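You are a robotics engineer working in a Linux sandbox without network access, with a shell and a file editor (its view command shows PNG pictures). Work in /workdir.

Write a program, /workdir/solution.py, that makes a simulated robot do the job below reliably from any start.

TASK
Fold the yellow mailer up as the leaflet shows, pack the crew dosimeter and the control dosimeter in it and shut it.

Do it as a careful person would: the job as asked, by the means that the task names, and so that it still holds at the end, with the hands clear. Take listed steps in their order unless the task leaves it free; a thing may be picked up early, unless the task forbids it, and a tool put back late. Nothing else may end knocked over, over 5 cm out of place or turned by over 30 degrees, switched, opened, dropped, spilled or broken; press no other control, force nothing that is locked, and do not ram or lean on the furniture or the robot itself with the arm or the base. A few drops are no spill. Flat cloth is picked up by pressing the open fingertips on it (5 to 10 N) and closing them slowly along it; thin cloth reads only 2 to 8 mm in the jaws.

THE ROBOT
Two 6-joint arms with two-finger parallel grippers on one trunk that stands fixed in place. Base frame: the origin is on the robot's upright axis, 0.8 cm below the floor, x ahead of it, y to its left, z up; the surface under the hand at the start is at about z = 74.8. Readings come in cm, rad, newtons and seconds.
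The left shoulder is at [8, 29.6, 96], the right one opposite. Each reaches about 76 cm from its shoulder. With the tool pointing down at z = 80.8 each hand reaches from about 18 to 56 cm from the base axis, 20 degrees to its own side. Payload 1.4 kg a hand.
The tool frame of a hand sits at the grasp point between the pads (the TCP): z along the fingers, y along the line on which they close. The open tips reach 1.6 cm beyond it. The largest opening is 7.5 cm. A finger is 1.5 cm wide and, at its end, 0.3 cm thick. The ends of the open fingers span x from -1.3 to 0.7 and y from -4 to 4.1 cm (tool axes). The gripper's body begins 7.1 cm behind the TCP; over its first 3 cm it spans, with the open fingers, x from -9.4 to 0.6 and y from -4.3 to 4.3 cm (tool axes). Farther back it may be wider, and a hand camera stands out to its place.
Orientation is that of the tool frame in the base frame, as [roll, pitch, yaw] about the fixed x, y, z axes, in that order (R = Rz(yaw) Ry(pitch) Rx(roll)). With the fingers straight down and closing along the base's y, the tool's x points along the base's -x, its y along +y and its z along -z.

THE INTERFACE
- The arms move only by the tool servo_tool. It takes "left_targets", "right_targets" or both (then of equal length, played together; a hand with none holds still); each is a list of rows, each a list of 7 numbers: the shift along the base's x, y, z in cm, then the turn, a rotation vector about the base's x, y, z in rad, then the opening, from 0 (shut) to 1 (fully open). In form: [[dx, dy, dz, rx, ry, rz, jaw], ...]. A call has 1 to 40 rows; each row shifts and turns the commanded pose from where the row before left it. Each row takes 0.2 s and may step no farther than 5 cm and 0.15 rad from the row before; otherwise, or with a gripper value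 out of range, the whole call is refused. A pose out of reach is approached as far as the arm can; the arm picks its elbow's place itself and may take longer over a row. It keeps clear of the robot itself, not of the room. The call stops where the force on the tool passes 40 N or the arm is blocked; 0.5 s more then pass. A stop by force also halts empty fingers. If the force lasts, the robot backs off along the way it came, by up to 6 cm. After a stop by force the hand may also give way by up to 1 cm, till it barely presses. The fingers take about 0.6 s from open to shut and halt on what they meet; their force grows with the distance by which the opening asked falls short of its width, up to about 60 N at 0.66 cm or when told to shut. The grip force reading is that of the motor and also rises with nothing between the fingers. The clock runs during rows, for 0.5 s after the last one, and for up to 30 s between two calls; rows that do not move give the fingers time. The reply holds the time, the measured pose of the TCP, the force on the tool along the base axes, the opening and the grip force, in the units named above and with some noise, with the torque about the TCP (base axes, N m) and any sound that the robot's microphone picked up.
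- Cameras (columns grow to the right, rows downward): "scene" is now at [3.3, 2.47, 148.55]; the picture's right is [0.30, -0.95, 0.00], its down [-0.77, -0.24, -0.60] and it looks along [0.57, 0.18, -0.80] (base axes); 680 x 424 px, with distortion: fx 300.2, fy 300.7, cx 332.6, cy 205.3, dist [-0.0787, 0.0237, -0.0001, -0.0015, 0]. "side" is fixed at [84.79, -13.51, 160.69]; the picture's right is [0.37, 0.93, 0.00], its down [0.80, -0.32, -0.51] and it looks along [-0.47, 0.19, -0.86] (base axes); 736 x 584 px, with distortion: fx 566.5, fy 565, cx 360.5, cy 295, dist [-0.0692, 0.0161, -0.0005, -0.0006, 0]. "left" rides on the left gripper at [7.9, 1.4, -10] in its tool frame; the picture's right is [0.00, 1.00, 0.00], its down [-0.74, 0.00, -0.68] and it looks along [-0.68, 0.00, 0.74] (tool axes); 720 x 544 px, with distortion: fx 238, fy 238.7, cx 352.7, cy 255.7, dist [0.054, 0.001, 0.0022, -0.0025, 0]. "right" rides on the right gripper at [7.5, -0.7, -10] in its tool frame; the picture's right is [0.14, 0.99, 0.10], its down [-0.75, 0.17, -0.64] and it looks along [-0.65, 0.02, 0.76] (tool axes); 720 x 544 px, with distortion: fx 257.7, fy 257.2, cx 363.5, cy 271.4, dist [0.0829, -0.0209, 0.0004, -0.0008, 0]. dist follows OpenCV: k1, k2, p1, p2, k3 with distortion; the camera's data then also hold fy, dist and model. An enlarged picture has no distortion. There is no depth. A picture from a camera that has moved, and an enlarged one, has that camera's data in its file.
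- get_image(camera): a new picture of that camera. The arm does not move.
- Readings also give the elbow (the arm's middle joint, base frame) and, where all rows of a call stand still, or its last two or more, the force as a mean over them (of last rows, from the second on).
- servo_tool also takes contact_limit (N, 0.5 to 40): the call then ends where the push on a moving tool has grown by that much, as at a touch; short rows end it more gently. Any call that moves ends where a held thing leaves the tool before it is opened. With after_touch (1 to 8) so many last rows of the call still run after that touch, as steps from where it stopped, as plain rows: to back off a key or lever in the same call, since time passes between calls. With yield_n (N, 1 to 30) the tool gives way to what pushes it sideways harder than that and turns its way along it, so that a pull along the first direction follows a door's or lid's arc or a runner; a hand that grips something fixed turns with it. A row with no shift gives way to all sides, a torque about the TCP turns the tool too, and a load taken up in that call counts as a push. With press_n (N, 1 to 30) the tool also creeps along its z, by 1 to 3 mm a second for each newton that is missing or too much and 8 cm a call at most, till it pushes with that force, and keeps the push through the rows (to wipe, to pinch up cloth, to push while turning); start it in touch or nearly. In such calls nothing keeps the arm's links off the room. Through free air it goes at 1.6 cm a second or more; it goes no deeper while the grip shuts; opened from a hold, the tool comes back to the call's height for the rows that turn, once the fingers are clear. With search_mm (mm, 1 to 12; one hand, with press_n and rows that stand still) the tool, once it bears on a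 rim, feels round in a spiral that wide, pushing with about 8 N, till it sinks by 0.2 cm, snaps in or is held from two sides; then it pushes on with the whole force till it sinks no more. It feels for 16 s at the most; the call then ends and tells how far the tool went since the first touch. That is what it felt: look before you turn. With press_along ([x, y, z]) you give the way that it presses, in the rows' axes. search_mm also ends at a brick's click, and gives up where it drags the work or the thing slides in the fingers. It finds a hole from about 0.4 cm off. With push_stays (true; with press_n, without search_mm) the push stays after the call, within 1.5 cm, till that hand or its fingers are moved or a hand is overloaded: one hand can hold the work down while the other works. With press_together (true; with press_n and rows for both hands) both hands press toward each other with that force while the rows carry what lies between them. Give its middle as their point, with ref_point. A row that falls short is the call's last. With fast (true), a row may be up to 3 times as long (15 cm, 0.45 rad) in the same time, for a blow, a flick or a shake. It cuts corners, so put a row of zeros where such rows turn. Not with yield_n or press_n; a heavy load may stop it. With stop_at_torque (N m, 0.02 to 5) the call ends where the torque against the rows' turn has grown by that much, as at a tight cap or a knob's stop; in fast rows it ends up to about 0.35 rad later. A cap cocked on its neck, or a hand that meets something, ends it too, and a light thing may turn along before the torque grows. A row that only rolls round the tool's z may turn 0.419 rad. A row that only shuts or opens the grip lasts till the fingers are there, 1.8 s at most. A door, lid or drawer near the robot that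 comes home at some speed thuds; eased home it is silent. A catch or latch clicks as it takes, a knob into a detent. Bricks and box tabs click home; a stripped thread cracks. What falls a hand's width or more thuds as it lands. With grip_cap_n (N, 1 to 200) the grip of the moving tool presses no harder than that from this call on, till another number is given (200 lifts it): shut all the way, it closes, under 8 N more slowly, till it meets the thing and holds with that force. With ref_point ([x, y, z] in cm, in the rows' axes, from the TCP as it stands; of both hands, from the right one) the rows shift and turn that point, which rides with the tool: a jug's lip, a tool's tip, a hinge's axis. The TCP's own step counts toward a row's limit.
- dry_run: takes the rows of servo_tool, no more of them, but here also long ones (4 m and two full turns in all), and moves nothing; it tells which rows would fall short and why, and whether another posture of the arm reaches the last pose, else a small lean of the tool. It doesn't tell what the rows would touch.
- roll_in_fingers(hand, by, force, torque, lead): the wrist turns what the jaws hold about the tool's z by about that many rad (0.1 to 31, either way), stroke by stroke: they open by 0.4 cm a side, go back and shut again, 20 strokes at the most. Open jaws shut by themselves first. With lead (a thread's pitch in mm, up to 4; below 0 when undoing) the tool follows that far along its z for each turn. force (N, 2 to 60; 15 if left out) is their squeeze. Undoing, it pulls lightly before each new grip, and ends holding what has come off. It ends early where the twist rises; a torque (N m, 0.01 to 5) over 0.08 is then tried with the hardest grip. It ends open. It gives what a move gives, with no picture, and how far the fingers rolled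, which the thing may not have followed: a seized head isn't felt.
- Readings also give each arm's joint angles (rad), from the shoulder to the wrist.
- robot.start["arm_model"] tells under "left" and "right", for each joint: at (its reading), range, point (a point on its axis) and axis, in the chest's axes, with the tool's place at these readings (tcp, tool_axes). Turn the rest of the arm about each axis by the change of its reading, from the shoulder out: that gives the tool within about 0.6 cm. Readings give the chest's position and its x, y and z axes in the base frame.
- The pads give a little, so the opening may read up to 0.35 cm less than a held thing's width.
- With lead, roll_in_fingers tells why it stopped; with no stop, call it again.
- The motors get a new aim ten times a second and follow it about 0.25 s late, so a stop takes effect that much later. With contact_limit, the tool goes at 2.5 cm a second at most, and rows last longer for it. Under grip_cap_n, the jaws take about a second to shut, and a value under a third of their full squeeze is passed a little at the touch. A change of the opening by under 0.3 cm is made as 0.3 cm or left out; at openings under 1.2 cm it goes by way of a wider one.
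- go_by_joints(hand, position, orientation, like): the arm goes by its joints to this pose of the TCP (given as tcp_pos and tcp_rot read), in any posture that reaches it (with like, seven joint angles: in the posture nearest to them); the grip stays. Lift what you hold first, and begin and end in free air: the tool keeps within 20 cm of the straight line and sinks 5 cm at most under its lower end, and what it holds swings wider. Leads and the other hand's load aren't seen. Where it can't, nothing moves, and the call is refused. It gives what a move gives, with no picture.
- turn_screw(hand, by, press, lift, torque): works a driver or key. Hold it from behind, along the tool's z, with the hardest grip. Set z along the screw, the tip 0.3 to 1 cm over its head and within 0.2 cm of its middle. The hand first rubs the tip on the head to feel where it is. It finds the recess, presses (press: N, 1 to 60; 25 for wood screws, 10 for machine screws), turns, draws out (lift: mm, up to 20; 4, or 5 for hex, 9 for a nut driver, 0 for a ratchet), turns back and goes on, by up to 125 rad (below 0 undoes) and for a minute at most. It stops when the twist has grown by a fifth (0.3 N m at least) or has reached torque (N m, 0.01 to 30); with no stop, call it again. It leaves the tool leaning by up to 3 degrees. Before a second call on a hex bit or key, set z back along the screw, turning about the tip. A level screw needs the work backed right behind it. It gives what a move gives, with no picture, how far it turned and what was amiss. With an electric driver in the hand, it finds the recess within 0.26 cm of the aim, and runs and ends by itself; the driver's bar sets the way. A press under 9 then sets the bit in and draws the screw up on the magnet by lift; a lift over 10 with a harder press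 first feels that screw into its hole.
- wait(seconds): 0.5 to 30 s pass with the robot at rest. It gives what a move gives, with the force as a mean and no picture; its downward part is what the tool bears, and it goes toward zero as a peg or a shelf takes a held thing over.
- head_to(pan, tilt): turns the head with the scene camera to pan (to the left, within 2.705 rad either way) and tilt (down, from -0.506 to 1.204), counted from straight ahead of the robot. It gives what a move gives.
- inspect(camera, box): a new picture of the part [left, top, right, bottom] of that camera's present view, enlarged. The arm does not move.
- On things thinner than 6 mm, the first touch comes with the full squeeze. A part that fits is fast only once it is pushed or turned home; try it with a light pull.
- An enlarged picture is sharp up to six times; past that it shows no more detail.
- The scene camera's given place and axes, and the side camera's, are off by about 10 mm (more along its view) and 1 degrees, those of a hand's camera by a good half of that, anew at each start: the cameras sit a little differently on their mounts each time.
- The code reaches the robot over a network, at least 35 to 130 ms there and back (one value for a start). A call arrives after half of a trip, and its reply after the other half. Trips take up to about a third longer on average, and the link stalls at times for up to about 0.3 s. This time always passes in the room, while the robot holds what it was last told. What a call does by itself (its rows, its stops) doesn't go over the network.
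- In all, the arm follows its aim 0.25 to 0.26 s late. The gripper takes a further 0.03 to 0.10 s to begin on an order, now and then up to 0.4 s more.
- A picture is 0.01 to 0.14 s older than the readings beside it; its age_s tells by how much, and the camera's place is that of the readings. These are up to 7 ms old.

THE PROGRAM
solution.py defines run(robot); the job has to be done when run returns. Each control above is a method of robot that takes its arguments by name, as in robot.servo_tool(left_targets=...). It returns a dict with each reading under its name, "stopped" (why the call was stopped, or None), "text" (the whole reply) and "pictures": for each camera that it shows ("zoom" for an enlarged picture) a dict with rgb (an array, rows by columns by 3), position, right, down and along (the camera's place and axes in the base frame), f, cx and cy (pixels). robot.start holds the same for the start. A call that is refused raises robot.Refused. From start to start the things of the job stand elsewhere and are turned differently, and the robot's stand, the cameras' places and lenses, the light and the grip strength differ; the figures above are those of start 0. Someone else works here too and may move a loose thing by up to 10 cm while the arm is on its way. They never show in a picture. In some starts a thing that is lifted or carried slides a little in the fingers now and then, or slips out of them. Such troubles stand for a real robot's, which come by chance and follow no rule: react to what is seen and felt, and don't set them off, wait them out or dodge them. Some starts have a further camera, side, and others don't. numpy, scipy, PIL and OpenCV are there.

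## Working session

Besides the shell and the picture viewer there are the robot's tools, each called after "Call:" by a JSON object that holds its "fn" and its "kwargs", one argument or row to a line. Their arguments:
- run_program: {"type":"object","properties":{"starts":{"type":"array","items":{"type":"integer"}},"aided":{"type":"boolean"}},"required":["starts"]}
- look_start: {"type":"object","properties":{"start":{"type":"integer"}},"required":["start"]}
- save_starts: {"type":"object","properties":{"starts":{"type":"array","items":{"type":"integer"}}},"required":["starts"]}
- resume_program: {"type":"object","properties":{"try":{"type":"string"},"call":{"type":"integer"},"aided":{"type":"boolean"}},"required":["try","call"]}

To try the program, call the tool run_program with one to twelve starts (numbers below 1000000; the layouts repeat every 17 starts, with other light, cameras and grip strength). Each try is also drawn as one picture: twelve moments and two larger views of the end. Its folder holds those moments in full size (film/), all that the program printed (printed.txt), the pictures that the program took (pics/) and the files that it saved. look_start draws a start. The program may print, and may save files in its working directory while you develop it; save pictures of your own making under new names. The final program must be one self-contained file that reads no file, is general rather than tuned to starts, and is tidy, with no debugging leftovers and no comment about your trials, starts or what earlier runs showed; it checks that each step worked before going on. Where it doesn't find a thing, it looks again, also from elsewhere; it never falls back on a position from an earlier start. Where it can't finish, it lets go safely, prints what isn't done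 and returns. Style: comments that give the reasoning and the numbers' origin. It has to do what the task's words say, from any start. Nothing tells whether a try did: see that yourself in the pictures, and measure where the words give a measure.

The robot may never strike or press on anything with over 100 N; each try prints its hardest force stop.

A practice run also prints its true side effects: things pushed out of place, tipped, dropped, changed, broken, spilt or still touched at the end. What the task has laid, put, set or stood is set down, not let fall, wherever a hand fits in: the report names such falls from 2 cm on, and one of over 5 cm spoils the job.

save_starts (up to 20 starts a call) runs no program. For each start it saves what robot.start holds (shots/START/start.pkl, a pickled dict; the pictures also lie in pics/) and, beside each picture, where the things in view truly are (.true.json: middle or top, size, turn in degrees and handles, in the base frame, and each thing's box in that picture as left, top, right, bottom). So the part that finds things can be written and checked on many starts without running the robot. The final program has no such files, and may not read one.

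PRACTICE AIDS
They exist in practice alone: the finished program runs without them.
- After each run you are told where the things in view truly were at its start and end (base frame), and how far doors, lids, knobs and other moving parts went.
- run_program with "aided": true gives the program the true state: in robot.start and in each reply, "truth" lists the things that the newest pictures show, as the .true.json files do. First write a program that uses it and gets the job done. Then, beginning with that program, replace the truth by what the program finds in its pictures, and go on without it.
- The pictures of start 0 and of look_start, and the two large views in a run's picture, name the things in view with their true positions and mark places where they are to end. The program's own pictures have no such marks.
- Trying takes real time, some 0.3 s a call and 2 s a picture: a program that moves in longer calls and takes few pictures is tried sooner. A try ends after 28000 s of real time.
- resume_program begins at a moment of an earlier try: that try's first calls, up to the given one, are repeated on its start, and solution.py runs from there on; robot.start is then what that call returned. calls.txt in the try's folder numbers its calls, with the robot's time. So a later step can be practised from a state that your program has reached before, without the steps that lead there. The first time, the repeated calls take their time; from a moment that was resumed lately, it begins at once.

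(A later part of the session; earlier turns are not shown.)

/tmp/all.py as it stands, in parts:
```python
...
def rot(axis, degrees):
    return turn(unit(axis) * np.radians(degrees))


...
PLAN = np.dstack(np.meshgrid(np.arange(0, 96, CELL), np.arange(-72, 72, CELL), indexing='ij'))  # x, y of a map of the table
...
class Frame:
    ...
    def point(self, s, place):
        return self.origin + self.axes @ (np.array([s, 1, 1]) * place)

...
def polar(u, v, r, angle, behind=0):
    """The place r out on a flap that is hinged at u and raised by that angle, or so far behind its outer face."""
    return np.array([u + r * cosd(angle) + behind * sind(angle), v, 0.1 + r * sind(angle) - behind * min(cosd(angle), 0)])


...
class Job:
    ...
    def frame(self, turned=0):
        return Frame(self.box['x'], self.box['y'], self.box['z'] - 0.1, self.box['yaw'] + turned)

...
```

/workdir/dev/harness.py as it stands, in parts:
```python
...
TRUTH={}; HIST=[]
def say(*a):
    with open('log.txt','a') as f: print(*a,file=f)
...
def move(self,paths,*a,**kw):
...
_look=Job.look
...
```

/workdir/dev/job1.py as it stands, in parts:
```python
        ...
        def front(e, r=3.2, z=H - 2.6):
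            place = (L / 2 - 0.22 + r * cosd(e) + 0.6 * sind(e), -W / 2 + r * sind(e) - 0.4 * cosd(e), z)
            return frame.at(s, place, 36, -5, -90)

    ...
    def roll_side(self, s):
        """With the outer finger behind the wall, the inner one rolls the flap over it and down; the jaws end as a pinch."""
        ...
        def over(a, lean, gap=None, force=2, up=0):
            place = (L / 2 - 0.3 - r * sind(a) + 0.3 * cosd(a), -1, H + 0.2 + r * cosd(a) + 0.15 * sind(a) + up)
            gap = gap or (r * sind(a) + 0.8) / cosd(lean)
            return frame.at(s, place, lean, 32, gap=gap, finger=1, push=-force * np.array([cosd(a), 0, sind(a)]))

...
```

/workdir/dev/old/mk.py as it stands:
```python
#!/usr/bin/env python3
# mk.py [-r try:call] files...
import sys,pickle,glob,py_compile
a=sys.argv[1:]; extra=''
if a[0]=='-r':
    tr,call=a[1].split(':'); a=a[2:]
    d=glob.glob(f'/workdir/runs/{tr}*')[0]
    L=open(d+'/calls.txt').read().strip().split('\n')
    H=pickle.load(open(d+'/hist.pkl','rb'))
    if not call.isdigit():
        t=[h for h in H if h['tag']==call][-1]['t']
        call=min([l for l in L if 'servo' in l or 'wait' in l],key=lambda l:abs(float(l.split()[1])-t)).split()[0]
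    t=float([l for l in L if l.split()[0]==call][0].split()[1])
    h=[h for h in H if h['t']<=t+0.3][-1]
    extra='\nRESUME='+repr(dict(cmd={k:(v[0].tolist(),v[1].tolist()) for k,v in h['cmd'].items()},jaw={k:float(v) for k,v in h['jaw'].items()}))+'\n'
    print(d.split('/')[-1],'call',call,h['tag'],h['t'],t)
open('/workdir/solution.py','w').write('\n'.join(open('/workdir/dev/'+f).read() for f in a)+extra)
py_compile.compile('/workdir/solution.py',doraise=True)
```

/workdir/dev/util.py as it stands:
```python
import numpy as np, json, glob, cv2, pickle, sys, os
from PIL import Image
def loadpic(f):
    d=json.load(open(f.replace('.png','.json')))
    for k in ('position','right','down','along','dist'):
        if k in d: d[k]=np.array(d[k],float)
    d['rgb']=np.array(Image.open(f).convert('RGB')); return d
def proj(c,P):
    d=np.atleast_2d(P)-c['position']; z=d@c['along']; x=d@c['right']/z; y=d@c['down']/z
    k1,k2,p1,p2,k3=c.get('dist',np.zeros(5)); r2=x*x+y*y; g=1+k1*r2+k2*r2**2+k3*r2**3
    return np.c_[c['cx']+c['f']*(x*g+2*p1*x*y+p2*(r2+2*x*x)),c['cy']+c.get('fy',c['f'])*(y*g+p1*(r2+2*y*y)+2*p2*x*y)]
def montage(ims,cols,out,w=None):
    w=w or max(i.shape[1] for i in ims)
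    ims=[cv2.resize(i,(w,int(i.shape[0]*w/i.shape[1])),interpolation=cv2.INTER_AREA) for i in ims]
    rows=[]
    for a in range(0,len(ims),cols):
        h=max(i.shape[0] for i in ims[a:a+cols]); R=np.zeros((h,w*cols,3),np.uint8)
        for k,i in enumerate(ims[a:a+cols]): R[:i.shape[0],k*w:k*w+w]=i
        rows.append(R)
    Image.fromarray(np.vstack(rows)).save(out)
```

```bash
cd /workdir/dev && cat job1.py job2.py harness.py; cat l.sh m.py
```

```text
    def turn_round(self):
        """Turns the mailer by its front wall till that faces the robot, or as far as the wrist goes."""
        rig, s, box = self.rig, -self.lid_side, self.box
        grip, first = self.eased(s), self.frame()

        def state(t, share):
            return dict(x=box['x'] + t * (self.home[0] - box['x']), y=box['y'] + t * (self.home[1] - box['y']), yaw=box['yaw'] + t * share * wrap(-90 - box['yaw']))

        def at(t, share):
            now = state(t, share)
            R = rot(Z, now['yaw'] - box['yaw'])
            return Aim(R @ (grip.pos - first.origin) + [now['x'], now['y'], first.origin[2] + 0.5], R @ grip.rot)

        share = max(k for k in np.arange(0, 1.01, 0.02) if k == 0 or leeway(s, at(1, k)) > 0.12)
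        rig.move({s: [at(t, share) for t in np.linspace(0, 1, 7)]}, speed=10)
        free = rig.aim[s]._replace(gap=5)
        rig.move({s: [free, moved(free, 6 * Z), self.aside(s)]}, hold=0.2)
        self.look(dict(PLACE, front=15, back=6, lid=8, tuck=8), dict(state(1, share), front=65))

    # ------------------------------------------------------------ ears and side walls

    def grip_front(self, s, frame, angle=89, gap=0, up=0, out=0, push=0):
        """Hand s across the front wall, near its own end and leaning out of the other hand's way."""
        L, W, H = self.sizes
        return frame.swung(-W / 2 * Y, 90 - angle).at(s, (L / 2 - 3.5, -W / 2 - out, H - 2.7 + up), 36, 0, -90, gap, push=-push * Z)

    def take_front(self, s):
        """Pinches the front wall, sets it upright and brings the mailer square before the robot."""
        rig, frame, angle = self.rig, self.frame(), self.box['front']
        out = (self.box['H'] - 1.5) * cosd(angle)
        rig.move({s: [self.grip_front(s, frame, 88, 5, up, out) for up in (5, 0.3)]})
        self.pinch(s, [self.grip_front(s, frame, 88, 5 * k, 0.3, out * (0.4 + 0.6 * k)) for k in np.linspace(1, 0, 6)], 200)
        up = rig.pose(s).pos[2] - self.grip_front(s, frame).pos[2]
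        self.box.update(x=self.home[0], y=self.home[1], yaw=-90, front=89)
        rig.move({s: self.grip_front(s, self.frame(), up=up, push=2)}, speed=5, hold=0.4)
        self.look(dict(PLACE, front=3, back=6, lid=8, tuck=8))

    def let_go(self, s):
        free = self.eased(s)._replace(gap=3)
        self.rig.move({s: [self.eased(s), free, moved(free, Z - 8 * free.rot[:, 2]), self.aside(s)]}, hold=0.2)

    def fold_ears(self, s):
        """Sweeps a fingertip round each ear's crease till the ear lies nearly on its wall; it springs back to square."""
        rig, (L, W, H) = self.rig, self.sizes
        frame = self.frame()

        def back(e, r=0.46 * W - 1.6, behind=0):
            # Low on the ear, or the push would fold the back wall instead.
            z, pitch, spin = (np.interp(e, (70, 160), ends) for ends in ((1, 1.5), (25, 36), (15, 30)))
            place = (L / 2 - 0.22 + r * cosd(e) + 0.4 * sind(e), W / 2 + behind - r * sind(e) + 0.6 * cosd(e), z + 0.15 * behind)
            return frame.at(s, place, 46, pitch, spin)

        def front(e, r=3.2, z=H - 2.6):
            place = (L / 2 - 0.22 + r * cosd(e) + 0.6 * sind(e), -W / 2 + r * sind(e) - 0.4 * cosd(e), z)
            return frame.at(s, place, 36, -5, -90)

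        rig.move({s: [moved(back(0, 10), 3 * Z), back(0, 8, 2.7), back(0, behind=2.7)]})
        rig.move({s: [back(e) for e in range(4, 165, 20)]}, speed=6)
        rig.wait(12)
        rig.move({s: [back(e) for e in (140, 115, 90)] + [back(35, 7)]}, speed=8)
        rig.move({s: [front(25, 10, 4), front(-15, 8.5), front(-30, 4)]})
        rig.move({s: [front(e) for e in range(0, 169, 24)]}, speed=6, hold=3)
        rig.move({s: [front(e) for e in (140, 115, 90)] + [front(35, 8), self.aside(s)]}, speed=10, hold=0.2)
        ears = {('back ear', s): 88, ('front ear', s): 88}
        self.look({**dict(PLACE, front=3, back=6, lid=8, tuck=8), **dict.fromkeys(ears, 10)}, ears, scan=dict.fromkeys(ears, range(-8, 90, 12)))

    def raise_side(self, s):
        """Lifts the mailer by its front wall, gets a finger under the side flap and stands that up."""
        rig, (L, W, H) = self.rig, self.sizes
        frame, held, end = self.frame(), self.rig.aim[-s], 2 * H + 0.4
        at = lambda r, a, lean=50, pitch=20: frame.at(s, polar(L / 2, -1, end + r, a, 0.3), lean, pitch)
        rig.move({-s: moved(held, 4.5 * Z + 0.7 * frame.axes[:, 1]), s: at(3, 9)})
        rig.move({s: [at(2, 5), at(-2, 8)]}, speed=6)
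        rig.move({-s: held, s: at(-2, 22)}, speed=6)
        rig.move({s: [at(-2, *pose) for pose in ((40, 48, 23), (60, 45, 26), (78, 42, 30), (92, 40, 32))]}, speed=8, hold=4)
        rig.move({s: [at(-2, 70, 43, 28), at(-2, 40, 48, 23), at(3, 30)]}, speed=8)
        self.nudge(s)
        self.look({**dict(PLACE, back=6, lid=8, tuck=8), ('outer', s): 10, ('top', s): 10}, {('outer', s): 45, ('top', s): 5},
                  scan={('outer', s): range(0, 80, 10)})

    def nudge(self, s):
        """Tips the back wall upright from behind a wing: if it leans back, its ear stands higher than the side wall."""
        L, W, H = self.sizes
        at = lambda out, behind: self.frame().at(s, (L / 2 + H - 3.2 + out, W / 2 + behind, H + 0.5 * W), 58, 25)
        self.rig.move({s: [at(9, -3), at(4, 0), at(4, 5), at(0, 5)]})
        self.rig.move({s: [at(0, -0.3), at(0, 2.5)]}, speed=4)
        self.rig.move({s: [at(5, 2.5), self.aside(s)]}, hold=0.2)

    def roll_side(self, s):
        """With the outer finger behind the wall, the inner one rolls the flap over it and down; the jaws end as a pinch."""
        rig, (L, W, H) = self.rig, self.sizes
        frame, r = self.frame(), H - 1.8

        def over(a, lean, gap=None, force=2, up=0):
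            place = (L / 2 - 0.3 - r * sind(a) + 0.3 * cosd(a), -1, H + 0.2 + r * cosd(a) + 0.15 * sind(a) + up)
            gap = gap or (r * sind(a) + 0.8) / cosd(lean)
            return frame.at(s, place, lean, 32, gap=gap, finger=1, push=-force * np.array([cosd(a), 0, sind(a)]))

        at = lambda r, a, lean, pitch: frame.at(s, polar(L / 2, -1, 2 * H + r, a, 0.3), lean, pitch)
        rig.move({s: [at(4, 25, 50, 20), at(-1.6, 25, 50, 20)]})
        rig.move({s: [at(-1.6, *pose) for pose in ((40, 48, 23), (60, 45, 26), (78, 42, 30), (92, 40, 32))]}, speed=8)
        rig.move({s: [over(10, 35, 4), over(30, 30, 5.5), over(55, 25, 5.8), over(80, 22, 5.6)]}, speed=5, grip_cap_n=200)
        rig.move({s: [over(100, 15), over(120, 8), over(140, 4, force=0)]}, speed=4)
        rig.move({s: over(160, 2, force=0, up=0.7)}, speed=4)
        # The tabs click into their slots when the jaws, shut lightly, slide down the wall.
        seat = lambda force: frame.at(s, (L / 2 - 0.3, -1, H + 1 - r), 0, 32, push=-force * Z)
        rig.move({s: seat(0)}, speed=4, hold=1.6, grip_cap_n=4)
        rig.move({s: seat(10)}, speed=4, hold=0.6, grip_cap_n=3)
        free = self.eased(s)._replace(gap=2.5)
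        rig.move({s: [self.eased(s), free, moved(free, 4 * Z - 1.5 * X), self.aside(s)]}, hold=0.2, grip_cap_n=200)
        self.look({**dict(PLACE, back=6, lid=8, tuck=8), ('outer', s): 8, ('inner', s): 10}, {('outer', s): 90, ('top', s): 90, ('inner', s): 90})
    # ------------------------------------------------------------ packing

    def grip_brick(self, s, frame, up=0, gap=0, place=(0, 0), lean=0, push=0):
        """The jaws on a dosimeter's long sides, pitched so that in the box they clear both front wall and lid."""
        return frame.at(s, (place[0], place[1] - 1.3, 0.7 + up), lean, 29, gap=gap, push=-push * Z)

    def approach(self, brick):
        """The hand, and the frame along the dosimeter, with most leeway for taking it; and that leeway."""
        ways = [(s, Frame(*brick.foot, brick.yaw + turned)) for s in SIDES for turned in (-90, 90)
                if cosd(brick.yaw + turned + 90) > -0.25]
        return max(((min(leeway(s, self.grip_brick(s, frame, up)) for up in (0, 6)) - (s * brick.foot[1] > 5), s, frame)
                    for s, frame in ways), key=lambda way: way[0])

    def pack(self, name, half):
        """Lays a dosimeter in that half of the box."""
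        rig, (L, W, H) = self.rig, self.sizes
        brick = self.dosimeter(name)
        for _ in range(3):
            room, s, frame = self.approach(brick)
            if room > 0.15 and abs(brick.foot[1] - self.box['y']) > 20 and brick.foot[0] > 35:
                break
            self.shove(brick, (max(41, self.edge(-30, 30) + 7), self.box['y'] + 29 * np.sign(brick.foot[1] - self.box['y'])))
            brick = self.dosimeter(name)
        rig.move({s: self.grip_brick(s, frame, 6, 7.5)}, speed=15, hold=0.4)
        near = find_dosimeter(self.eyes.hand(s), name, self.table, self.box['z'], self.hue)
        if not near:
            raise Failed(f'the {name} dosimeter has been moved')
        brick = near
        room, s, frame = self.approach(brick)
        rig.move({s: [self.grip_brick(s, frame, up, 7.5) for up in (3.5, 0)]}, speed=6)
        self.pinch(s, [self.grip_brick(s, frame)], 20)
        width, up = rig.reading(s).gap, frame.place(s, rig.tip(s))[2] - 0.7

        def carry(path, speed):
            if not 3.5 < rig.reading(s).gap < 6:
                raise Failed(f'the {name} dosimeter is not in the jaws')
            rig.move({s: path}, speed=speed)

        box, u = self.frame(), s * half * (width / 2 + 0.55)
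        inside = lambda z, v=0, **more: self.grip_brick(s, box, up + z, place=(u, v), lean=-7 * s * half, **more)
        beside = lambda z: self.grip_brick(s, box, z, place=(L / 2 + 9, 0))
        carry([self.grip_brick(s, frame, 1.5), beside(1.5)], 10)
        carry([beside(H + 1.2), inside(H + 1.2)], 10)
        carry([inside(0.8), inside(0.45, 0.3)], 5)
        free = self.eased(s)._replace(gap=width + 0.9)
        rig.move({s: free}, hold=0.4)
        rig.move({s: [moved(free, 2.5 * Z), inside(H, -2, gap=2), beside(H + 2), self.aside(s)]}, speed=10, hold=0.2)
        self.look(dict(PLACE, lid=8, tuck=8))

    def pack_both(self):
        half = -int(np.sign(self.dosimeter('crew').foot[1] - self.dosimeter('control').foot[1]))
        self.pack('crew', half)
        self.pack('control', -half)

    # ------------------------------------------------------------ the lid

    def lid_frame(self, closed):
        """The frame that has the lid upright over the back wall, when it is in fact closed by that angle."""
        L, W, H = self.sizes
        frame = self.frame()
        frame.origin += H * cosd(self.box['back']) * frame.axes[:, 1]
        return frame.swung((0, W / 2, H), closed)

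    def grip_lid(self, s, closed, up=0, gap=0):
        """Hand s down over the tuck flap, on the lid's upper edge."""
        L, W, H = self.sizes
        return self.lid_frame(closed).at(s, (L / 2 - 4 + 1.1 * up, W / 2, H + W - 2 + up), 48, 0, -90, gap)

    @property
    def closed(self):
        return self.box['back'] + self.box['lid'] - 90

    def take_lid(self, s):
        self.rig.move({s: [self.grip_lid(s, self.closed, up, 4) for up in (6, 0)]})
        self.pinch(s, [self.grip_lid(s, self.closed)], 200)
        self.rig.move({s: self.grip_lid(s, 5)}, speed=6, hold=0.4)
        self.look(dict(PLACE, lid=5), dict(lid=95 - self.box['back'], tuck=0))

    def fold_wing(self, s):
        """Sweeps a fingertip round the wing's crease, as for the ears, while the other hand holds the lid."""
        rig, (L, W, H) = self.rig, self.sizes
        frame = self.lid_frame(self.closed)

        def at(e, r=H - 2.2):
            place = (L / 2 - 0.82 + r * cosd(e) + 0.6 * sind(e), W / 2 - r * sind(e) + 0.4 * cosd(e), H + 0.58 * W)
            return frame.at(s, place, 58, np.interp(e, (20, 150), (-5, 30)), -90)

        rig.move({s: [at(-10, 11), at(-18, 7), at(-45, H - 1.4)]})
        rig.move({s: [at(e) for e in range(0, 169, 24)]}, speed=6)
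        rig.wait(10)
        rig.move({s: [at(e) for e in (140, 115, 90)] + [at(35, 8), self.aside(s)]}, speed=10, hold=0.2)
        self.look({**PLACE, 'lid': 5, ('wing', s): 10}, {('wing', s): 92}, scan={('wing', s): range(0, 110, 12)})

    def tip_lid(self, s):
        rig = self.rig
        rig.move({s: [self.grip_lid(s, closed) for closed in (20, 35, 50, 60)]}, speed=8, hold=3)
        rig.move({s: [self.grip_lid(s, closed) for closed in (45, 32)]}, speed=8)
        self.let_go(s)
        self.look(dict(PLACE, lid=10, tuck=8), dict(lid=32))

    def on_tuck(self, s, closed, folded, off=0.4, push=0):
        L, W, H = self.sizes
        way = lambda a: np.array([0, -sind(a), cosd(a)])
        total = closed + folded
        place = (0, W / 2, H) + (W - 0.2) * way(closed) + (H - 2.4) * way(total) + off * way(total - 90)
        return self.lid_frame(0).at(s, place, 43, np.interp(total, (40, 165), (-8, 25)), -90, push=-push * way(total - 90))

    def tuck_in(self, s):
        rig, (L, W, H) = self.rig, self.sizes
        stop = lambda out, behind, up: self.lid_frame(0).at(-s, (1.5 + out, W / 2 + 0.7 + behind, H - 2 + up), 42, 0, -90)
        rig.move({-s: [stop(14, 3, 3), stop(0, 3, 0), stop(0, 1.5, 0)]})
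        start = self.on_tuck(s, self.closed, self.box['tuck'], 2.5)
        rig.move({s: [moved(start, -12 * s * Y), start]})
        rig.move({s: [self.on_tuck(s, closed, 4) for closed in np.linspace(self.closed, 86, 6)]}, speed=7)
        rig.move({-s: stop(0, 0, 0)}, speed=4)
        for pose in (86, 30), (84, 55), (80, 70), (72, 85), (62, 100), (58, 114), (66, 112), (72, 108), (78, 102):
            rig.move({s: self.on_tuck(s, *pose, push=1.5)}, speed=4, hold=8 * (pose[1] == 30))
        top = lambda closed, off, push=0: self.lid_frame(0).at(-s, (3, W / 2 - 0.72 * W * sind(closed), H + off + 0.72 * W * cosd(closed)),
                                                               45, 0, -90, push=-push * Z)
        rig.move({-s: [stop(0, 1, 0), stop(2, 1, 6), top(78, 2.5), top(78, 0.6)]}, speed=8)
        away = self.on_tuck(s, 72, 100, 3)
        rig.move({s: [away, self.aside(s)]}, speed=8)
        rig.move({-s: [top(90, 0.6), top(91, 0.5, 6)]}, speed=3)
        rig.wait(15)
        rig.move({-s: [top(90, 0.6), top(90, 5), self.aside(-s)]}, speed=6, hold=0.2)
        self.look(dict(PLACE, lid=10), dict(lid=90, tuck=92))

# ================================================================ development harness
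import sys, time, pickle, json, base64, zlib, traceback
np.set_printoptions(precision=1, suppress=True, linewidth=200)
SH={'front wall':'F','back wall':'B','lid':'lid','tuck flap':'tuck'}
KEY={'F':'front','B':'back','lid':'lid','tuck':'tuck'}
for _s,_a in HAND.items():
    for _n,_k,_m in (('front ear','fe','front ear'),('back ear','be','back ear'),('outer wall','O','outer'),('wall top','T','top'),('inner wall','I','inner'),('lid wing','W','wing')):
        SH[_a+' '+_n]=_a[0]+_k; KEY[_a[0]+_k]=(_m,_s)
TRUTH={}; HIST=[]
def say(*a):
    with open('log.txt','a') as f: print(*a,file=f)
def vec(v,n=1): return '['+' '.join(f'{x:.{n}f}' for x in v)+']'
def angs(r):
    T={t['name'].replace('yellow mailer ',''):t for t in r.get('truth',[])}; m=T.get('yellow mailer')
    return (f"{vec(m['centre'])} {m['yaw']:.0f}/{m['tilt']} " if m else '')+' '.join(f"{SH[n]}={T[n]['now']:.0f}" for n in SH if n in T and abs(T[n]['now'])>1.5)
def boxtext(b): return f"{vec([b[k] for k in 'xyz'])} {b['yaw']:.0f}/{b.get('tilt',0):.0f} "+' '.join(f"{k}={b[n]:.0f}" for k,n in KEY.items() if abs(b.get(n,0))>1.5)
class Spy:
    def __init__(s,robot): s.r=robot; s.Refused=robot.Refused; s.start=robot.start if 'left_tcp_pos' in robot.start else robot.wait(seconds=.5); s.t=s.start['t']; s.last=s.start
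    def __getattr__(s,name):
        def call(**kw):
            r=getattr(s.r,name)(**kw); s.t=r.get('t',s.t); s.last=r
            for t in r.get('truth',[]): TRUTH[t['name'].replace('yellow mailer ','')]=t
            return r
        return call
def caller():
    f=sys._getframe(2); return f'{f.f_code.co_name}:{f.f_lineno-f.f_code.co_firstlineno}'
_move=Rig.move
def move(self,paths,*a,**kw):
    tag=caller(); ends={s:p if isinstance(p,Aim) else p[-1] for s,p in paths.items()}
    for s,p in paths.items():
        m=min(leeway(s,x) for x in ([p] if isinstance(p,Aim) else p))
        if m<.05: say('   IK!',tag,s,round(m,2))
    try: _move(self,paths,*a,**kw)
    finally:
        r=self.reply; out=f"{r['t']:.0f} {tag}"
        for s,e in ends.items(): out+=f" {HAND[s][0]} e{vec(self.pose(s).pos-e.pos)} F{vec(self.force(s),0)}"+(f" g{self.reading(s).gap}" if self.reading(s).gap>.05 else '')
        known=('t:','left_','right_','left joints','right joints','chest','head pan')
        say(out,*[l[:90] for l in r['text'].split('\n') if not l.startswith(known)],'::',angs(r))
        HIST.append(dict(tag=tag,t=r['t'],aim=dict(self.aim),pose={s:self.pose(s) for s in SIDES},truth=r.get('truth')))
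Rig.move=move
_look=Job.look
def look(self,*a,**kw):
    tag=caller()
    try: return _look(self,*a,**kw)
    finally: say('   LOOK',tag,vec(self.agreed,0),boxtext(self.box),'  TRUE',angs(self.robot.last))
Job.look=look
def plain(x):
    if isinstance(x,(Aim,Brick)): return (type(x).__name__,*x)
    if isinstance(x,dict): return {k:plain(v) for k,v in x.items()}
    if isinstance(x,list): return [plain(v) for v in x]
    return x
def fancy(x):
    if isinstance(x,tuple) and len(x) and isinstance(x[0],str) and x[0] in('Aim','Brick'): return globals()[x[0]](*x[1:])
    if isinstance(x,dict): return {k:fancy(v) for k,v in x.items()}
    return x
def parts(job): return dict(job=job,rig=job.rig,eyes=job.eyes)
def checkpoint(job,i):
    job.rig.wait(.5)
    st={n:plain({k:v for k,v in vars(o).items() if k not in('robot','rig','eyes','views')}) for n,o in parts(job).items()}
    if st['eyes']['whole']: st['eyes']['whole']['rgb']=np.zeros_like(st['eyes']['whole']['rgb'])
    CHECK[i]=(job.robot.t,st); pickle.dump(CHECK,open('check.pkl','wb')); pickle.dump(plain(HIST),open('hist.pkl','wb'))
CHECK={}; RESUME=None; SIDE={}
def snap(job,size=22):
    r=job.robot
    if 'x' not in job.box: return
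    if 'c' not in SIDE:
        try: SIDE['c']=View(r.get_image(camera='side')['pictures']['side'])
        except r.Refused: SIDE['c']=None
    p=job.frame().origin+6*Z; v=SIDE['c']
    if v is None: job.eyes.scene(p,size); return
    m=v.project(p)[0][0]; h=size*v.focal/np.linalg.norm(p-v.pos)*[1,.8]
    r.inspect(camera='side',box=np.r_[np.maximum(m-h,0),np.minimum(m+h,v.size)].astype(int).tolist())
def run(robot):
    job=Job(Spy(robot))
    if RESUME:
        for n,o in parts(job).items(): vars(o).update(fancy(pickle.loads(zlib.decompress(base64.b64decode(RESUME)))[n]))
    try:
        for step in PLAN_STEPS:
            checkpoint(job,step); say('==',step); t0=time.process_time()
            exec('job.'+step)
            say('   cpu',round(time.process_time()-t0,1),'box',boxtext(job.box))
            snap(job)
        checkpoint(job,'end'); print('DONE',angs(job.rig.reply))
    except Failed as e: print('FAILED',step,e,angs(job.rig.reply)); say('FAILED',e); snap(job)
    except Exception: print(traceback.format_exc()[-700:])
    pickle.dump(plain(HIST),open('hist.pkl','wb')); json.dump(TRUTH,open('truth.json','w'))
#!/bin/bash
# l.sh run_glob from to [exclude] [width]
for d in /workdir/runs/$1*; do echo "# $(basename $d)"; sed -n "/== $2/,/== ${3:-zzz}/p" $d/log.txt | grep -Ev "cpu|^==|${4:-zzzz}" | sed -E 's/-0([] ])/0\1/g; s/([[ -])0\./\1./g; s/  +/ /g' | cut -c1-${5:-200}; done
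#!/usr/bin/env python3
import sys; sys.path.insert(0,'/workdir/dev')
from util import *
# m.py run pattern cols width [slice]
run=sorted(glob.glob('/workdir/runs/*'))[-1] if sys.argv[1]=='-' else glob.glob(f'/workdir/runs/{sys.argv[1]}*')[0]
fs=[f for f in sorted(glob.glob(run+'/pics/*'+sys.argv[2]+'*.png')) if not os.path.basename(f).startswith('000')]
if len(sys.argv)>5: fs=eval('fs['+sys.argv[5]+']')
ims=[]
for f in fs:
    im=np.array(Image.open(f).convert('RGB')); cv2.putText(im,os.path.basename(f)[:-4],(5,22),0,.7,(255,255,255),2); ims.append(im)
montage(ims,int(sys.argv[3]),'/tmp/a.png',int(sys.argv[4])); print(run,len(fs))
```

```bash
cd /workdir/dev && ls /workdir/runs | tail -30; cat p2.py; ./l.sh 054_start17 'raise_side(-1)' 'let_go(1)' '' 230
```

```text
038_start4
039_start4
040_start4
041_start2
041_start4
042_start2
043_start2
043_start4
044_start4
045_start4
046_start4
047_start4
048_start4
049_start3
050_start2
050_start3
050_start7
051_start17
051_start25
052_start17
052_start25
052_start31
053_start17
053_start18
053_start19
053_start25
054_start17
054_start18
054_start21
054_start25
def turn_round(A,b,s):
    """s holds the front wall"""
    h=HN[s]; b.turn=0; b.update(); p,R=A.cmd[h]; p=b.M.T@(p-b.o)+.5*Z; R=b.M.T@R
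    d=(-90-b.yaw+180)%360-180; o1=np.array([39.,0,b.o[2]])
    at=lambda t,k:(b.o+(o1-b.o)*t+rot(Z,b.yaw+d*t*k)@p,rot(Z,b.yaw+d*t*k)@R,0)
    k=max(k for k in np.arange(.5,1.01,.02) if margin(h,*at(1,k)[:2])>.12)
    A.go(**{h:[at(t,k) for t in np.linspace(0,1,7)],HN[-s]:([30,s*36,92],DOWN,0)},speed=10,tag='turned')
    p,R,_=at(1,k); A.go(**{h:[(p,R,.7),(p+7*Z,R,.7),([32,-s*30,88],DOWN,0)]},speed=10,tag='released'); b.update()
def grip_pose(b,s,a=90,gap=0,up=0,out=0):
    return turned(b,b.at(s,(b.L/2-4,-b.W/2-out,b.H-2.7+up),lean=36,spin=-90,gap=gap),np.array([0,-b.W/2,0]),X,90-a)
def take_front(A,b,s,a=88):
    h=HN[s]
    A.go(**{h:[grip_pose(b,s,a,6,5,1.8),grip_pose(b,s,a,6,.3,1.8)]},speed=10,tag='round F')
    A.go(**{h:[grip_pose(b,s,a,g,.3,1.8-.2*(6-g)) for g in np.linspace(6,0,8)]},grip_cap_n=200,hold=2,tag='pinch F'); b.update()
    b.o[:2]=39,0; b.M=rot(Z,-90)
    A.go(**{h:loaded(h,grip_pose(b,s,89),-2*Z)},speed=6,turn=.3,tag='held F'); b.update()
def back_ear(A,b,s):
    L,W,H=b.L,b.W,b.H; h=HN[s]; r=.31*W; u=L/2-.22
    back=lambda e,l,p,r=r,z=.9:b.at(s,(u+r*cosd(e)+.4*sind(e),W/2+.2-r*sind(e)+.6*cosd(e),z),lean=l,pitch=p)
    A.go(**{h:[back(-15,45,0,9,4),back(-15,45,0,8,1.5),back(-40,45,0,r+.8)]},speed=12,tag='behind ear')
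    A.go(**{h:[back(0,45,0),back(30,42,10),back(60,36,25),back(90,28,35)]},speed=6,tag='be 90')
    A.go(**{h:[back(115,28,37),back(140,28,37),back(165,28,37)]},speed=6,hold=22,tag='be 165')
    A.go(**{h:[back(140,28,37),back(115,28,37),back(90,28,37),b.at(s,(u+4,W/2-r,1.5),lean=28,pitch=35)]},speed=8,tag='be done'); b.update()
def front_ear(A,b,s):
    L,W,H=b.L,b.W,b.H; h=HN[s]; r=.3*W; u=L/2-.22
    front=lambda e,r=r,z=H-2.8:b.at(s,(u+r*cosd(e)+.6*sind(e)-.5,-W/2+.2+r*sind(e)-.9*cosd(e),z),lean=np.interp(e,(60,150),(0,18)),pitch=28,az=np.interp(e,(30,150),(-65,-15)))
    A.go(**{h:[b.at(s,(u+9,0,3),lean=10,pitch=30,az=-35),front(-15,8.5),front(-30,r+.8)]},speed=12,tag='before ear')
    A.go(**{h:[front(e) for e in (0,30,60,90,115,140,168)]},speed=6,hold=1,tag='fe 165')
    A.go(**{h:[front(e) for e in (140,115,90)]+[b.at(s,(u+4,-W/2+r,3),lean=10,pitch=28,az=-35)]},speed=8,tag='fe done'); b.update()
def nudge(A,b,s):
    L,W,H=b.L,b.W,b.H; h=HN[s]; at=lambda du,dy:b.at(s,(L/2+du,W/2+dy,H+.62*W),lean=55)
    A.go(**{h:[at(7,-4),at(7,4),at(.8,4)]},speed=12,tag='behind wing')
    A.go(**{h:[at(.8,-2),at(.8,1),at(7,1)]},speed=5,tag='nudged')
def side_wall(A,b,s,first=True):
    L,W,H=b.L,b.W,b.H; h=HN[s]; g=HN[-s]; R=2*H+.4; v=-1; N=-s*b.M[:,0]
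    p0,R0_=A.cmd[g]
    at=lambda r,a,l,p=20:b.at(s,polar(L/2,v,r,a),lean=l,pitch=p)
    up=(p0+4.5*Z+.7*b.M[:,1],R0_) if first else turned(b,(p0+Z,R0_,0),np.array([-s*L/2,0,0]),Y,-s*9)
    A.go(**{g:up,h:at(R+2.5,8,50)},speed=12,tag='lifted')
    A.go(**{h:[at(R+2,1.5,50),at(R-2,2,50)]},speed=6,tag='under')
    A.go(**{g:(p0,R0_),h:at(R-2,22,50)},speed=6,tag='lowered')
    A.go(**{h:[at(R-2,a,l,p) for a,l,p in ((40,48,23),(60,45,26),(78,42,30),(92,40,32))]},speed=8,tag='O 90')
    r=H-1.8
    def over(a,l,gap=0,f=2,dz=0):
        t=np.array([L/2-.3-r*sind(a)+.3*cosd(a),v,H+.2+r*cosd(a)+.15*sind(a)+dz])
        return loaded(h,b.at(s,t,lean=l,pitch=32,gap=gap,finger=1),f*(cosd(a)*N-sind(a)*Z))
    A.go(**{h:[over(a,l,gap) for a,l,gap in ((10,35,4),(30,30,5.5),(55,25,5.8),(80,22,5.6))]},speed=5,tag='I 80')
    A.go(**{h:[over(a,l,(r*sind(a)+.8)/cosd(l),2*(a<130)) for a,l in ((100,15),(120,8),(140,4))]},speed=4,tag=f'I 140')
    A.go(**{h:over(160,2,r*sind(160)+.8,0,.7)},speed=4,tag=f'I 160')
    p=b.at(s,(L/2-.3,v,H+1-r),pitch=32)
    A.go(**{h:p},speed=4,hold=8,grip_cap_n=4,tag='squeezed')
    A.go(**{h:loaded(h,p,-10*Z)},speed=4,hold=3,grip_cap_n=3,tag='seated')
    A.go(**{h:(A.pose(h)[0],p[1])},speed=5,tag='eased')
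# 054_start17
324 raise_side:5 r e[-.4 -.1 -1.1] F[1 0 -1] g0.19 l e[.2 .1 .3] F[0 1 1] :: [39.8 .2 76.6] -90/15 F=75 B=81 lfe=92 lO=2 rfe=86 rbe=93
326 raise_side:6 l e[.1 .6 -.2] F[-1 2 -1] :: [39.9 -.1 76.5] -90/14 F=76 B=81 lfe=92 lbe=93 lO=2 rfe=86 rbe=93
327 raise_side:7 r e[-.0 -.3 -.1] F[-1 -2 8] g0.19 l e[.3 .4 -.2] F[0 0 -1] :: [39.9 -.2 74.9] -91/0 F=90 lfe=92 lbe=93 lO=12 lT=8 lI=7 rfe=86 rbe=93
334 raise_side:8 l e[.1 .2 -.1] F[0 0 0] :: [40.0 -.2 74.9] -91/0 F=90 lfe=92 lbe=93 lO=79 lT=6 lI=5 rfe=86 rbe=93
336 raise_side:9 l e[.1 -.2 .1] F[-1 0 0] :: [40.0 -.2 74.9] -91/0 F=90 B=81 lO=42 rfe=86 rbe=93
339 nudge:4 l e[.2 .1 .4] F[0 1 1] :: [40.0 -.2 74.9] -91/0 F=89 B=81 lid=8 lbe=93 rfe=86 rbe=93
342 nudge:5 l e[-.0 -.0 .3] F[0 0 1] :: [40.1 -.2 74.9] -91/0 F=89 lid=8 lbe=93 lO=42 rfe=86 rbe=93
345 nudge:6 l e[.3 -.1 .0] F[1 0 0] :: [40.1 -.1 74.9] -91/0 F=89 B=86 lid=8 lfe=92 lbe=93 lO=42 rfe=86 rbe=93
 LOOK raise_side:11 [246 253] [39.3 -.7 74.9] -91/0 F=88 B=85 lid=9 tuck=2 lfe=88 lbe=95 lO=40 lT=7 rfe=88 rbe=96 TRUE [40.1 -.1 74.9] -91/0 F=89 B=86 lid=8 lfe=92 lbe=93 lO=42 rfe=86 rbe=93
350 roll_side:11 l e[.3 -.0 .3] F[-1 1 2] :: [40.1 -.1 74.9] -91/0 F=89 lfe=92 lbe=93 lO=42 rfe=86 rbe=93
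352 roll_side:12 l e[.0 .3 -.2] F[2 1 -1] :: [40.1 -.1 74.9] -91/0 F=89 lfe=92 lbe=93 lO=89 lT=3 lI=2 rfe=86 rbe=93
354 roll_side:13 l e[.0 -.2 .2] F[0 0 1] g5.53 :: [40.1 -.1 74.9] -91/0 F=89 B=86 lfe=92 lbe=93 lO=90 lT=70 lI=13 rfe=86 rbe=93
356 roll_side:14 l e[.3 -.0 .4] F[-1 -1 2] g2.6 :: [40.2 -.2 74.9] -91/0 F=89 B=88 lfe=92 lbe=91 lO=89 lT=101 lI=39 rfe=86 rbe=93
357 roll_side:15 l e[.2 -.1 .2] F[0 1 0] g1.67 :: [40.1 -.2 74.9] -91/0 F=89 B=88 lfe=90 lbe=90 lO=89 lT=101 lI=56 rfe=86 rbe=92
360 roll_side:18 l e[.3 -.3 .3] F[0 0 0] g1.35 :: [40.1 -.2 74.9] -91/0 F=89 B=88 lfe=90 lbe=90 lO=89 lT=101 lI=62 rfe=86 rbe=92
362 roll_side:19 l e[.1 -.3 .1] F[0 0 8] g1.36 :: [40.1 -.2 74.9] -91/0 F=89 B=88 lfe=90 lbe=90 lO=89 lT=101 lI=62 rfe=86 rbe=92
367 roll_side:21 l e[-.1 -.2 -.0] F[-2 -2 0] :: [40.2 .0 75.0] -91/1 F=89 B=87 lid=8 lfe=89 lbe=89 lI=36 rfe=86 rbe=92
 LOOK roll_side:22 [215 263] [39.5 -.6 74.9] -92/0 F=88 B=86 lid=10 tuck=3 lfe=88 lbe=95 lO=50 lT=90 lI=90 rfe=88 rbe=96 TRUE [40.2 .0 75.0] -91/1 F=89 B=87 lid=8 lfe=89 lbe=89 lI=36 rfe=86 rbe=92
```

```bash
cd /workdir/runs; for d in 047*; do echo $d; ls $d; cat $d/log.txt 2>/dev/null | cut -c1-200 | tail -40; done
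```

```text
047_start4
calls.txt
film
film.png
hist.pkl
log.txt
pics
printed.txt
solution.py
198.8 cap 8 | l e[ 0.3 -0.2  0.6] F[-0.  0.  2.] g0.63 :: [40.0, -0.5, 73.1] -90/0 F=88 B=86 lfe=90 lbe=90 lO=90 lT=73 lI=108
8.3
201.2 cap 4 | l e[ 0.2 -0.2  0.6] F[-0.  0.  2.] g0.63 :: [40.0, -0.5, 73.1] -90/0 F=88 B=86 lfe=90 lbe=90 lO=90 lT=73 lI=107
6.1
203.6 cap 2 | l e[ 0.2 -0.2  0.6] F[-1.  1.  2.] g0.63 :: [40.0, -0.5, 73.1] -90/0 F=88 B=86 lfe=90 lbe=90 lO=90 lT=73 lI=107
6.4
205.5 press 3 5 | l e[ 1.9 -1.2  2. ] F[-1.  0.  5.] g0.63 :: [40.0, -0.5, 73.1] -90/0 F=88 B=86 lfe=90 lbe=90 lO=90 lT=82 lI=98
6.4 [ 0.2 -0.1  0.5]
207.1 press 3 8 | l e[ 2.9 -1.9  2.5] F[-0.  1.  5.] g0.66 heard: click, click :: [40.0, -0.5, 73.1] -90/0 F=88 B=87 lfe=90 lbe=90 lO=90 lT=88 lI=92
4.5 [ 0.1 -0.2  0.2]
208.9 press 5 12 | l e[ 3.9 -2.7  2.7] F[ 2. -2.  6.] g0.63 :: [40.0, -0.5, 73.1] -90/0 F=88 B=87 lfe=90 lbe=90 lO=90 lT=88 lI=92
4.7 [-0.3 -0.  -0.6]
210.8 press 8 18 | l e[ 5.2 -3.9  2.9] F[ 3. -2.  6.] g0.63 :: [39.9, -0.3, 73.1] -89/0 F=88 B=87 lfe=90 lbe=90 lO=90 lT=88 lI=92
4.9 [-1.1  0.2 -1.6]
214.2 back | l e[-0.8  0.4 -1. ] F[ 0.  0. -1.] g0.63 :: [39.9, 0.2, 73.4] -89/1 F=89 B=87 lfe=90 lbe=90 lO=90 lT=88 lI=92
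215.8 open | l e[-0.2  0.1 -0.3] F[-0. -0. -0.] g3.8 :: [39.9, 0.2, 73.3] -89/1 F=89 B=87 lfe=90 lbe=90 lO=90 lT=88 lI=92
```

```bash
cd /workdir/runs; for d in 043* 044* 045* 046* 048*; do echo $d; grep -E "lT=|rT=" $d/log.txt | sed -E 's/e\[[^]]*\]//g; s/  +/ /g; s/:: \[[^]]*\]//' | cut -c1-170 | head -24; done; ./l.sh 054_start25 'raise_side(-1)' 'let_go(1)' '' 230 | tail -5
```

```text
043_start2
043_start4
129.6 be 90 | l F[2. 2. 1.] g0.0  -90/1 F=89 B=92 lbe=69 lO=-4 lT=2 lW=6
160.1 lowered | l F[ 1. 2. -1.] g0.0 | r F[-1. -2. 10.] g0.13  -89/0 F=89 B=83 lfe=90 lbe=81 lO=13 lT=10 lI=9
162.5 O 90 | l F[1. 0. 0.] g0.0  -89/0 F=88 lid=9 lfe=90 lbe=88 lO=82 lT=6 lI=6 lW=2
165.2 I 80 | l F[0. 1. 2.] g5.51  -89/0 F=88 B=81 lid=9 lfe=90 lbe=94 lO=90 lT=66 lI=14 lW=2
166.4 I 100 | l F[-2. 0. 2.] g4.85  -89/0 F=88 B=82 lid=9 lfe=90 lbe=95 lO=90 lT=70 lI=35 lW=2
167.6 I 120 | l F[0. 0. 0.] g4.22  -89/0 F=88 B=82 lid=9 lfe=90 lbe=89 lO=88 lT=71 lI=61 lW=2
168.9 I 140 | l F[-0. -2. 1.] g3.33  -89/0 F=88 B=82 lid=9 lfe=90 lbe=89 lO=88 lT=70 lI=67 lW=2
170.1 I 160 | l F[-2. 2. 2.] g2.11  -89/0 F=88 B=83 lid=9 lfe=90 lbe=89 lO=89 lT=73 lI=84 lW=2
171.6 squeezed | l F[ 0. -2. 1.] g0.59  -89/0 F=88 B=84 lid=9 lfe=90 lbe=90 lO=90 lT=73 lI=107 lW=2
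174.9 side done | l F[ 0. 0. -0.] g0.0  -89/0 F=88 lfe=90 lbe=82 lO=49 lT=40 lI=55 lW=2
044_start4
173.7 press 4 | l F[ 0. -2. 5.] g0.59  -89/0 F=88 B=84 lid=9 lfe=90 lbe=90 lO=90 lT=73 lI=107 lW=2
175.4 press 8 | l F[ 1. -2. 8.] g0.59  -89/0 F=88 B=84 lid=9 lfe=90 lbe=90 lO=90 lT=73 lI=107 lW=2
177.2 press 12 | l F[ 0. -2. 13.] g0.59  -89/0 F=88 B=84 lid=9 lfe=90 lbe=90 lO=90 lT=73 lI=107 lW=2
179.2 press 17 | l F[-0. -1. 15.] g0.59  -89/0 F=88 B=84 lid=9 lfe=90 lbe=90 lO=90 lT=74 lI=107 lW=2
182.6 back | l F[-1. -1. 2.] g0.59  -89/0 F=88 B=84 lid=9 lfe=90 lbe=90 lO=90 lT=74 lI=107 lW=2
184.2 open | l F[-0. -1. 0.] g3.8  -89/0 F=88 B=84 lid=9 lfe=90 lbe=89 lO=89 lT=63 lI=94 lW=2
045_start4
177.0 O 90 | l F[-1. 0. -0.] g0.0  -90/0 F=88 lid=6 lfe=90 lbe=88 lO=84 lT=4 lI=3
179.7 I 80 | l F[-0. -0. 2.] g5.51  -90/0 F=88 B=82 lid=6 lfe=90 lbe=91 lO=89 lT=69 lI=13
180.8 I 100 | l F[-0. -0. 2.] g4.82  -90/0 F=88 B=83 lid=6 lfe=90 lbe=93 lO=89 lT=77 lI=27
182.0 I 120 | l F[-0. 1. 1.] g4.19  -90/0 F=88 B=84 lid=6 lfe=90 lbe=89 lO=88 lT=82 lI=47
183.2 I 140 | l F[-2. 0. 1.] g3.33  -90/0 F=88 B=84 lid=6 lfe=90 lbe=89 lO=88 lT=86 lI=51
184.4 I 160 | l F[-1. 1. 2.] g2.11  -90/0 F=88 B=86 lid=6 lfe=90 lbe=90 lO=90 lT=102 lI=55
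185.7 squeezed | l F[-1. 2. 3.] g1.49  -90/0 F=88 B=86 lfe=90 lbe=90 lO=89 lT=98 lI=66
189.1 side done | l F[ 0. -0. 0.] g0.0  -90/0 F=88 lfe=90 lbe=84 lO=50 lT=54 lI=32
046_start4
187.9 same | l F[-1. 2. 3.] g1.49  -90/0 F=88 B=86 lfe=90 lbe=90 lO=89 lT=98 lI=67
189.7 hard | l F[-2. 4. 5.] g1.39  -90/0 F=88 B=86 lfe=90 lbe=90 lO=90 lT=94 lI=72
191.6 pull | l F[-2. 3. 2.] g1.25  -90/0 F=88 B=86 lfe=90 lbe=90 lO=90 lT=86 lI=83
194.2 press | l F[-2. 1. 10.] g0.59  -90/0 F=88 B=86 lfe=90 lbe=90 lO=90 lT=72 lI=108
196.2 back | l F[0. 0. 1.] g0.59  -90/0 F=88 B=86 lfe=90 lbe=90 lO=90 lT=73 lI=108
198.1 open | l F[-0. -1. 1.] g3.8  -90/0 F=88 B=86 lfe=90 lbe=89 lO=89 lT=74 lI=85
048_start4
209.0 holder | l F[-0. 0. 3.] g0.59  -90/0 F=88 B=87 lfe=90 lbe=90 lO=90 lT=88 lI=92
213.3 let go | r F[-2. 1. 1.] g0.0  -90/0 F=88 B=87 lfe=90 lbe=90 lO=90 lT=88 lI=92
215.3 behind ear | r F[-1. 0. 0.] g0.0  -90/0 F=88 B=87 lfe=90 lbe=90 lO=90 lT=88 lI=92
218.1 be 90 | r F[ 2. -6. 1.] g0.0  -91/2 F=88 lfe=90 lbe=90 lO=90 lT=88 lI=92 rbe=61 rO=-6 rT=2 rI=2 rW=9
224.2 be 165 | r F[-2. -4. 4.] g0.0  -86/0 F=88 B=88 lfe=90 lbe=90 lO=90 lT=88 lI=92 rbe=93
226.6 be done | r F[-1. 0. -0.] g0.0  -89/0 F=88 B=88 lfe=90 lbe=90 lO=90 lT=88 lI=92 rbe=53
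230.0 before ear | r F[-0. -2. 1.] g0.0  -89/0 F=88 B=88 lfe=90 lbe=90 lO=90 lT=88 lI=92
233.8 fe 165 | r F[ 2. 1. -0.] g0.0  -89/0 F=89 B=88 lfe=90 lbe=90 lO=90 lT=88 lI=92 rfe=168 rbe=53
236.1 fe done | r F[-0. 0. -0.] g0.0  -89/0 F=89 B=88 lfe=90 lbe=90 lO=90 lT=88 lI=92 rfe=86 rbe=53
238.4 lifted | l F[-0. -0. -1.] g0.59 | r F[0. 1. 1.] g0.0  -92/7 F=89 B=88 lfe=90 lbe=90 lO=90 lT=88 lI=92 rbe=53
240.2 under | r F[ 1. 0. -1.] g0.0 stops so far: 1, the hardest at 40 N stopped in row 6 (right hand): the force on the tool passed its limit at 40 N (the reading  -92/7 bash: ./l.sh: No such file or directory
```

```bash
cd /workdir/dev
./l.sh 054_start25 'raise_side(-1)' 'let_go(1)' '' 260 | tail -5; ./l.sh '054' 'start_lid' 'fold_walls' 'press' 200 | grep -E "^#|LOOK|raise_back:[789]|FAILED"
```

```text
353 nudge:6 l e[.2 -.2 -.0] F[1 1 0] :: [41.8 -1.7 74.8] -92/0 F=89 B=85 lid=8 lfe=92 lbe=82 lO=42 rfe=94 rbe=80
 LOOK raise_side:11 [340 471] [41.7 -2.2 74.8] 88/0 F=88 B=65 lfe=88 lbe=82 lO=5 lT=-10 rfe=88 rbe=80 TRUE [41.8 -1.7 74.8] -92/0 F=89 B=85 lid=8 lfe=92 lbe=82 lO=42 rfe=94 rbe=80
 IK! roll_side:11 -1 -1
355 roll_side:11 l e[-10.4 57.5 10.4] F[0 0 0] :: [41.8 -1.7 74.8] -92/0 F=89 B=85 lid=8 lfe=92 lbe=82 lO=42 rfe=94 rbe=80
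FAILED a place is out of the left hand's reach
# 054_start17
 LOOK start_lid:13 [220 255] [34.8 -3.4 74.9] -3/0 lid=5 TRUE [35.8 -2.9 74.9] -2/0 lid=5
136 raise_back:8 l e[.0 .1 .4] F[0 0 1] g3.0 :: [35.8 -2.8 74.9] -2/0 lid=5
137 raise_back:9 l e[.4 -.1 .1] F[1 2 1] g3.0 :: [35.8 -2.8 74.9] -2/0 lid=5
 LOOK raise_back:17 [299 332] [35.0 -3.8 74.9] -2/34 B=39 lid=9 tuck=21 TRUE [36.0 -2.4 78.1] -2/34 B=37 lid=12 tuck=16
# 054_start18
 LOOK start_lid:13 [220 260] [34.6 4.4 74.3] 175/0 lid=5 TRUE [34.6 4.2 74.7] 174/0 lid=4
129 raise_back:8 r e[.0 .0 -.1] F[1 0 0] g2.97 :: [34.6 4.2 74.6] 174/0 lid=4
131 raise_back:9 r e[.5 -1.2 .2] F[1 0 0] g2.97 stops so far: 1, the hardest at 40 N stopped in row 6 (right hand): the force on the tool passed its limit at 40 N (the reading :: [34.6 4.2 74.7] 174/0
FAILED a move fell short (stopped in row 6 (right hand): the force on the tool passed its limit at 40 N (the readings are from after the stop); the commanded pose is now the measured one)
# 054_start21
 LOOK start_lid:13 [234 275] [34.8 4.6 72.9] 177/0 lid=4 TRUE [35.3 5.5 73.2] 178/0 lid=4
111 raise_back:8 r e[-.0 .1 .0] F[0 0 1] g3.0 :: [35.2 5.5 73.1] 178/0 lid=4
113 raise_back:9 r e[.6 -.9 .0] F[1 0 0] g3.0 stops so far: 1, the hardest at 40 N stopped in row 6 (right hand): the force on the tool passed its limit at 40 N (the reading :: [35.2 5.5 73.2] 178/0 l
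FAILED a move fell short (stopped in row 6 (right hand): the force on the tool passed its limit at 40 N (the readings are from after the stop); the commanded pose is now the measured one)
# 054_start25
 LOOK start_lid:13 [251 275] [39.7 -3.5 74.8] -4/0 lid=5 tuck=-2 TRUE [40.0 -4.0 74.8] -5/0 lid=5
140 raise_back:8 l e[.1 .2 .2] F[0 0 0] g3.02 :: [40.0 -3.9 74.8] -5/0 lid=5
142 raise_back:9 l e[.6 .8 .3] F[2 6 5] g3.02 :: [40.0 -3.9 74.8] -5/0 lid=5
 LOOK raise_back:17 [330 359] [39.3 -3.9 74.8] -4/33 B=37 lid=11 tuck=20 TRUE [39.8 -3.5 78.1] -5/33 B=35 lid=12 tuck=16
```

```bash
cd /workdir/dev; python3 - <<'E'
import re
p='harness.py'; t=open(p).read()
t=t.replace("""    try: return _look(self,*a,**kw)
    finally: say(""","""    before=dict(self.box)
    try: return _look(self,*a,**kw)
    finally:
        LOOKS.append(dict(tag=tag,a=a,kw=kw,before=before,after=dict(self.box),truth=dict(TRUTH),
            views=[{k:(cv2.imencode('.png',v)[1] if k in('rgb','hidden') else v) for k,v in vars(w).items() if k!='yellow'} for w in self.views]))
        pickle.dump(LOOKS,open('looks.pkl','wb'))
        say(""")
t=t.replace("TRUTH={}; HIST=[]","TRUTH={}; HIST=[]; LOOKS=[]")
open(p,'w').write(t)
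p='job1.py'; t=open(p).read()
old=t[t.index("        at = lambda r, a, lean, pitch: frame.at(s, polar(L / 2, -1, 2 * H + r"):t.index("        # The tabs click into")]
new='''        def front(angle):
            R, pivot = rot(frame.axes[:, 0], self.box['front'] - angle), frame.point(s, -W / 2 * Y)
            return held._replace(pos=pivot + R @ (held.pos - pivot), rot=R @ held.rot)

        held = rig.aim[-s]
        at = lambda r, a, lean, pitch: frame.at(s, polar(L / 2, -1, 2 * H + r, a, 0.3), lean, pitch)
        rig.move({s: [at(4, 25, 50, 20), at(-1.6, 25, 50, 20)], -s: front(PROP)})
        rig.move({s: [at(-1.6, *pose) for pose in ((40, 48, 23), (60, 45, 26), (78, 42, 30), (92, 40, 32))]}, speed=8)
        rig.move({s: [over(10, 35, 4), over(30, 30, 5.5), over(55, 25, 5.8), over(80, 22, 5.6)]}, speed=5, grip_cap_n=200)
        rig.move({s: [over(100, 15), over(120, 8)]}, speed=4)
        rig.move({s: [over(140, 4, force=0)]}, speed=4)
        rig.move({s: over(160, 2, force=0, up=0.7), -s: front(81)}, speed=4)
'''
t=t.replace(old,new)
t=t.replace("""        rig.move({s: seat(0)}, speed=4, hold=1.6, grip_cap_n=4)
""","""        rig.move({s: seat(0)}, speed=4, hold=1.6, grip_cap_n=4)
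        rig.move({-s: held}, speed=4, hold=0.4)
""")
t=t.replace("def roll_side(self, s):","def roll_side(self, s, PROP=79):")
open(p,'w').write(t)
E
python3 mk.py -r 054_start17 'roll_side(-1)..let_go(-1+0)'
```

```text
054_start17 call 165 346.8 346.8
```

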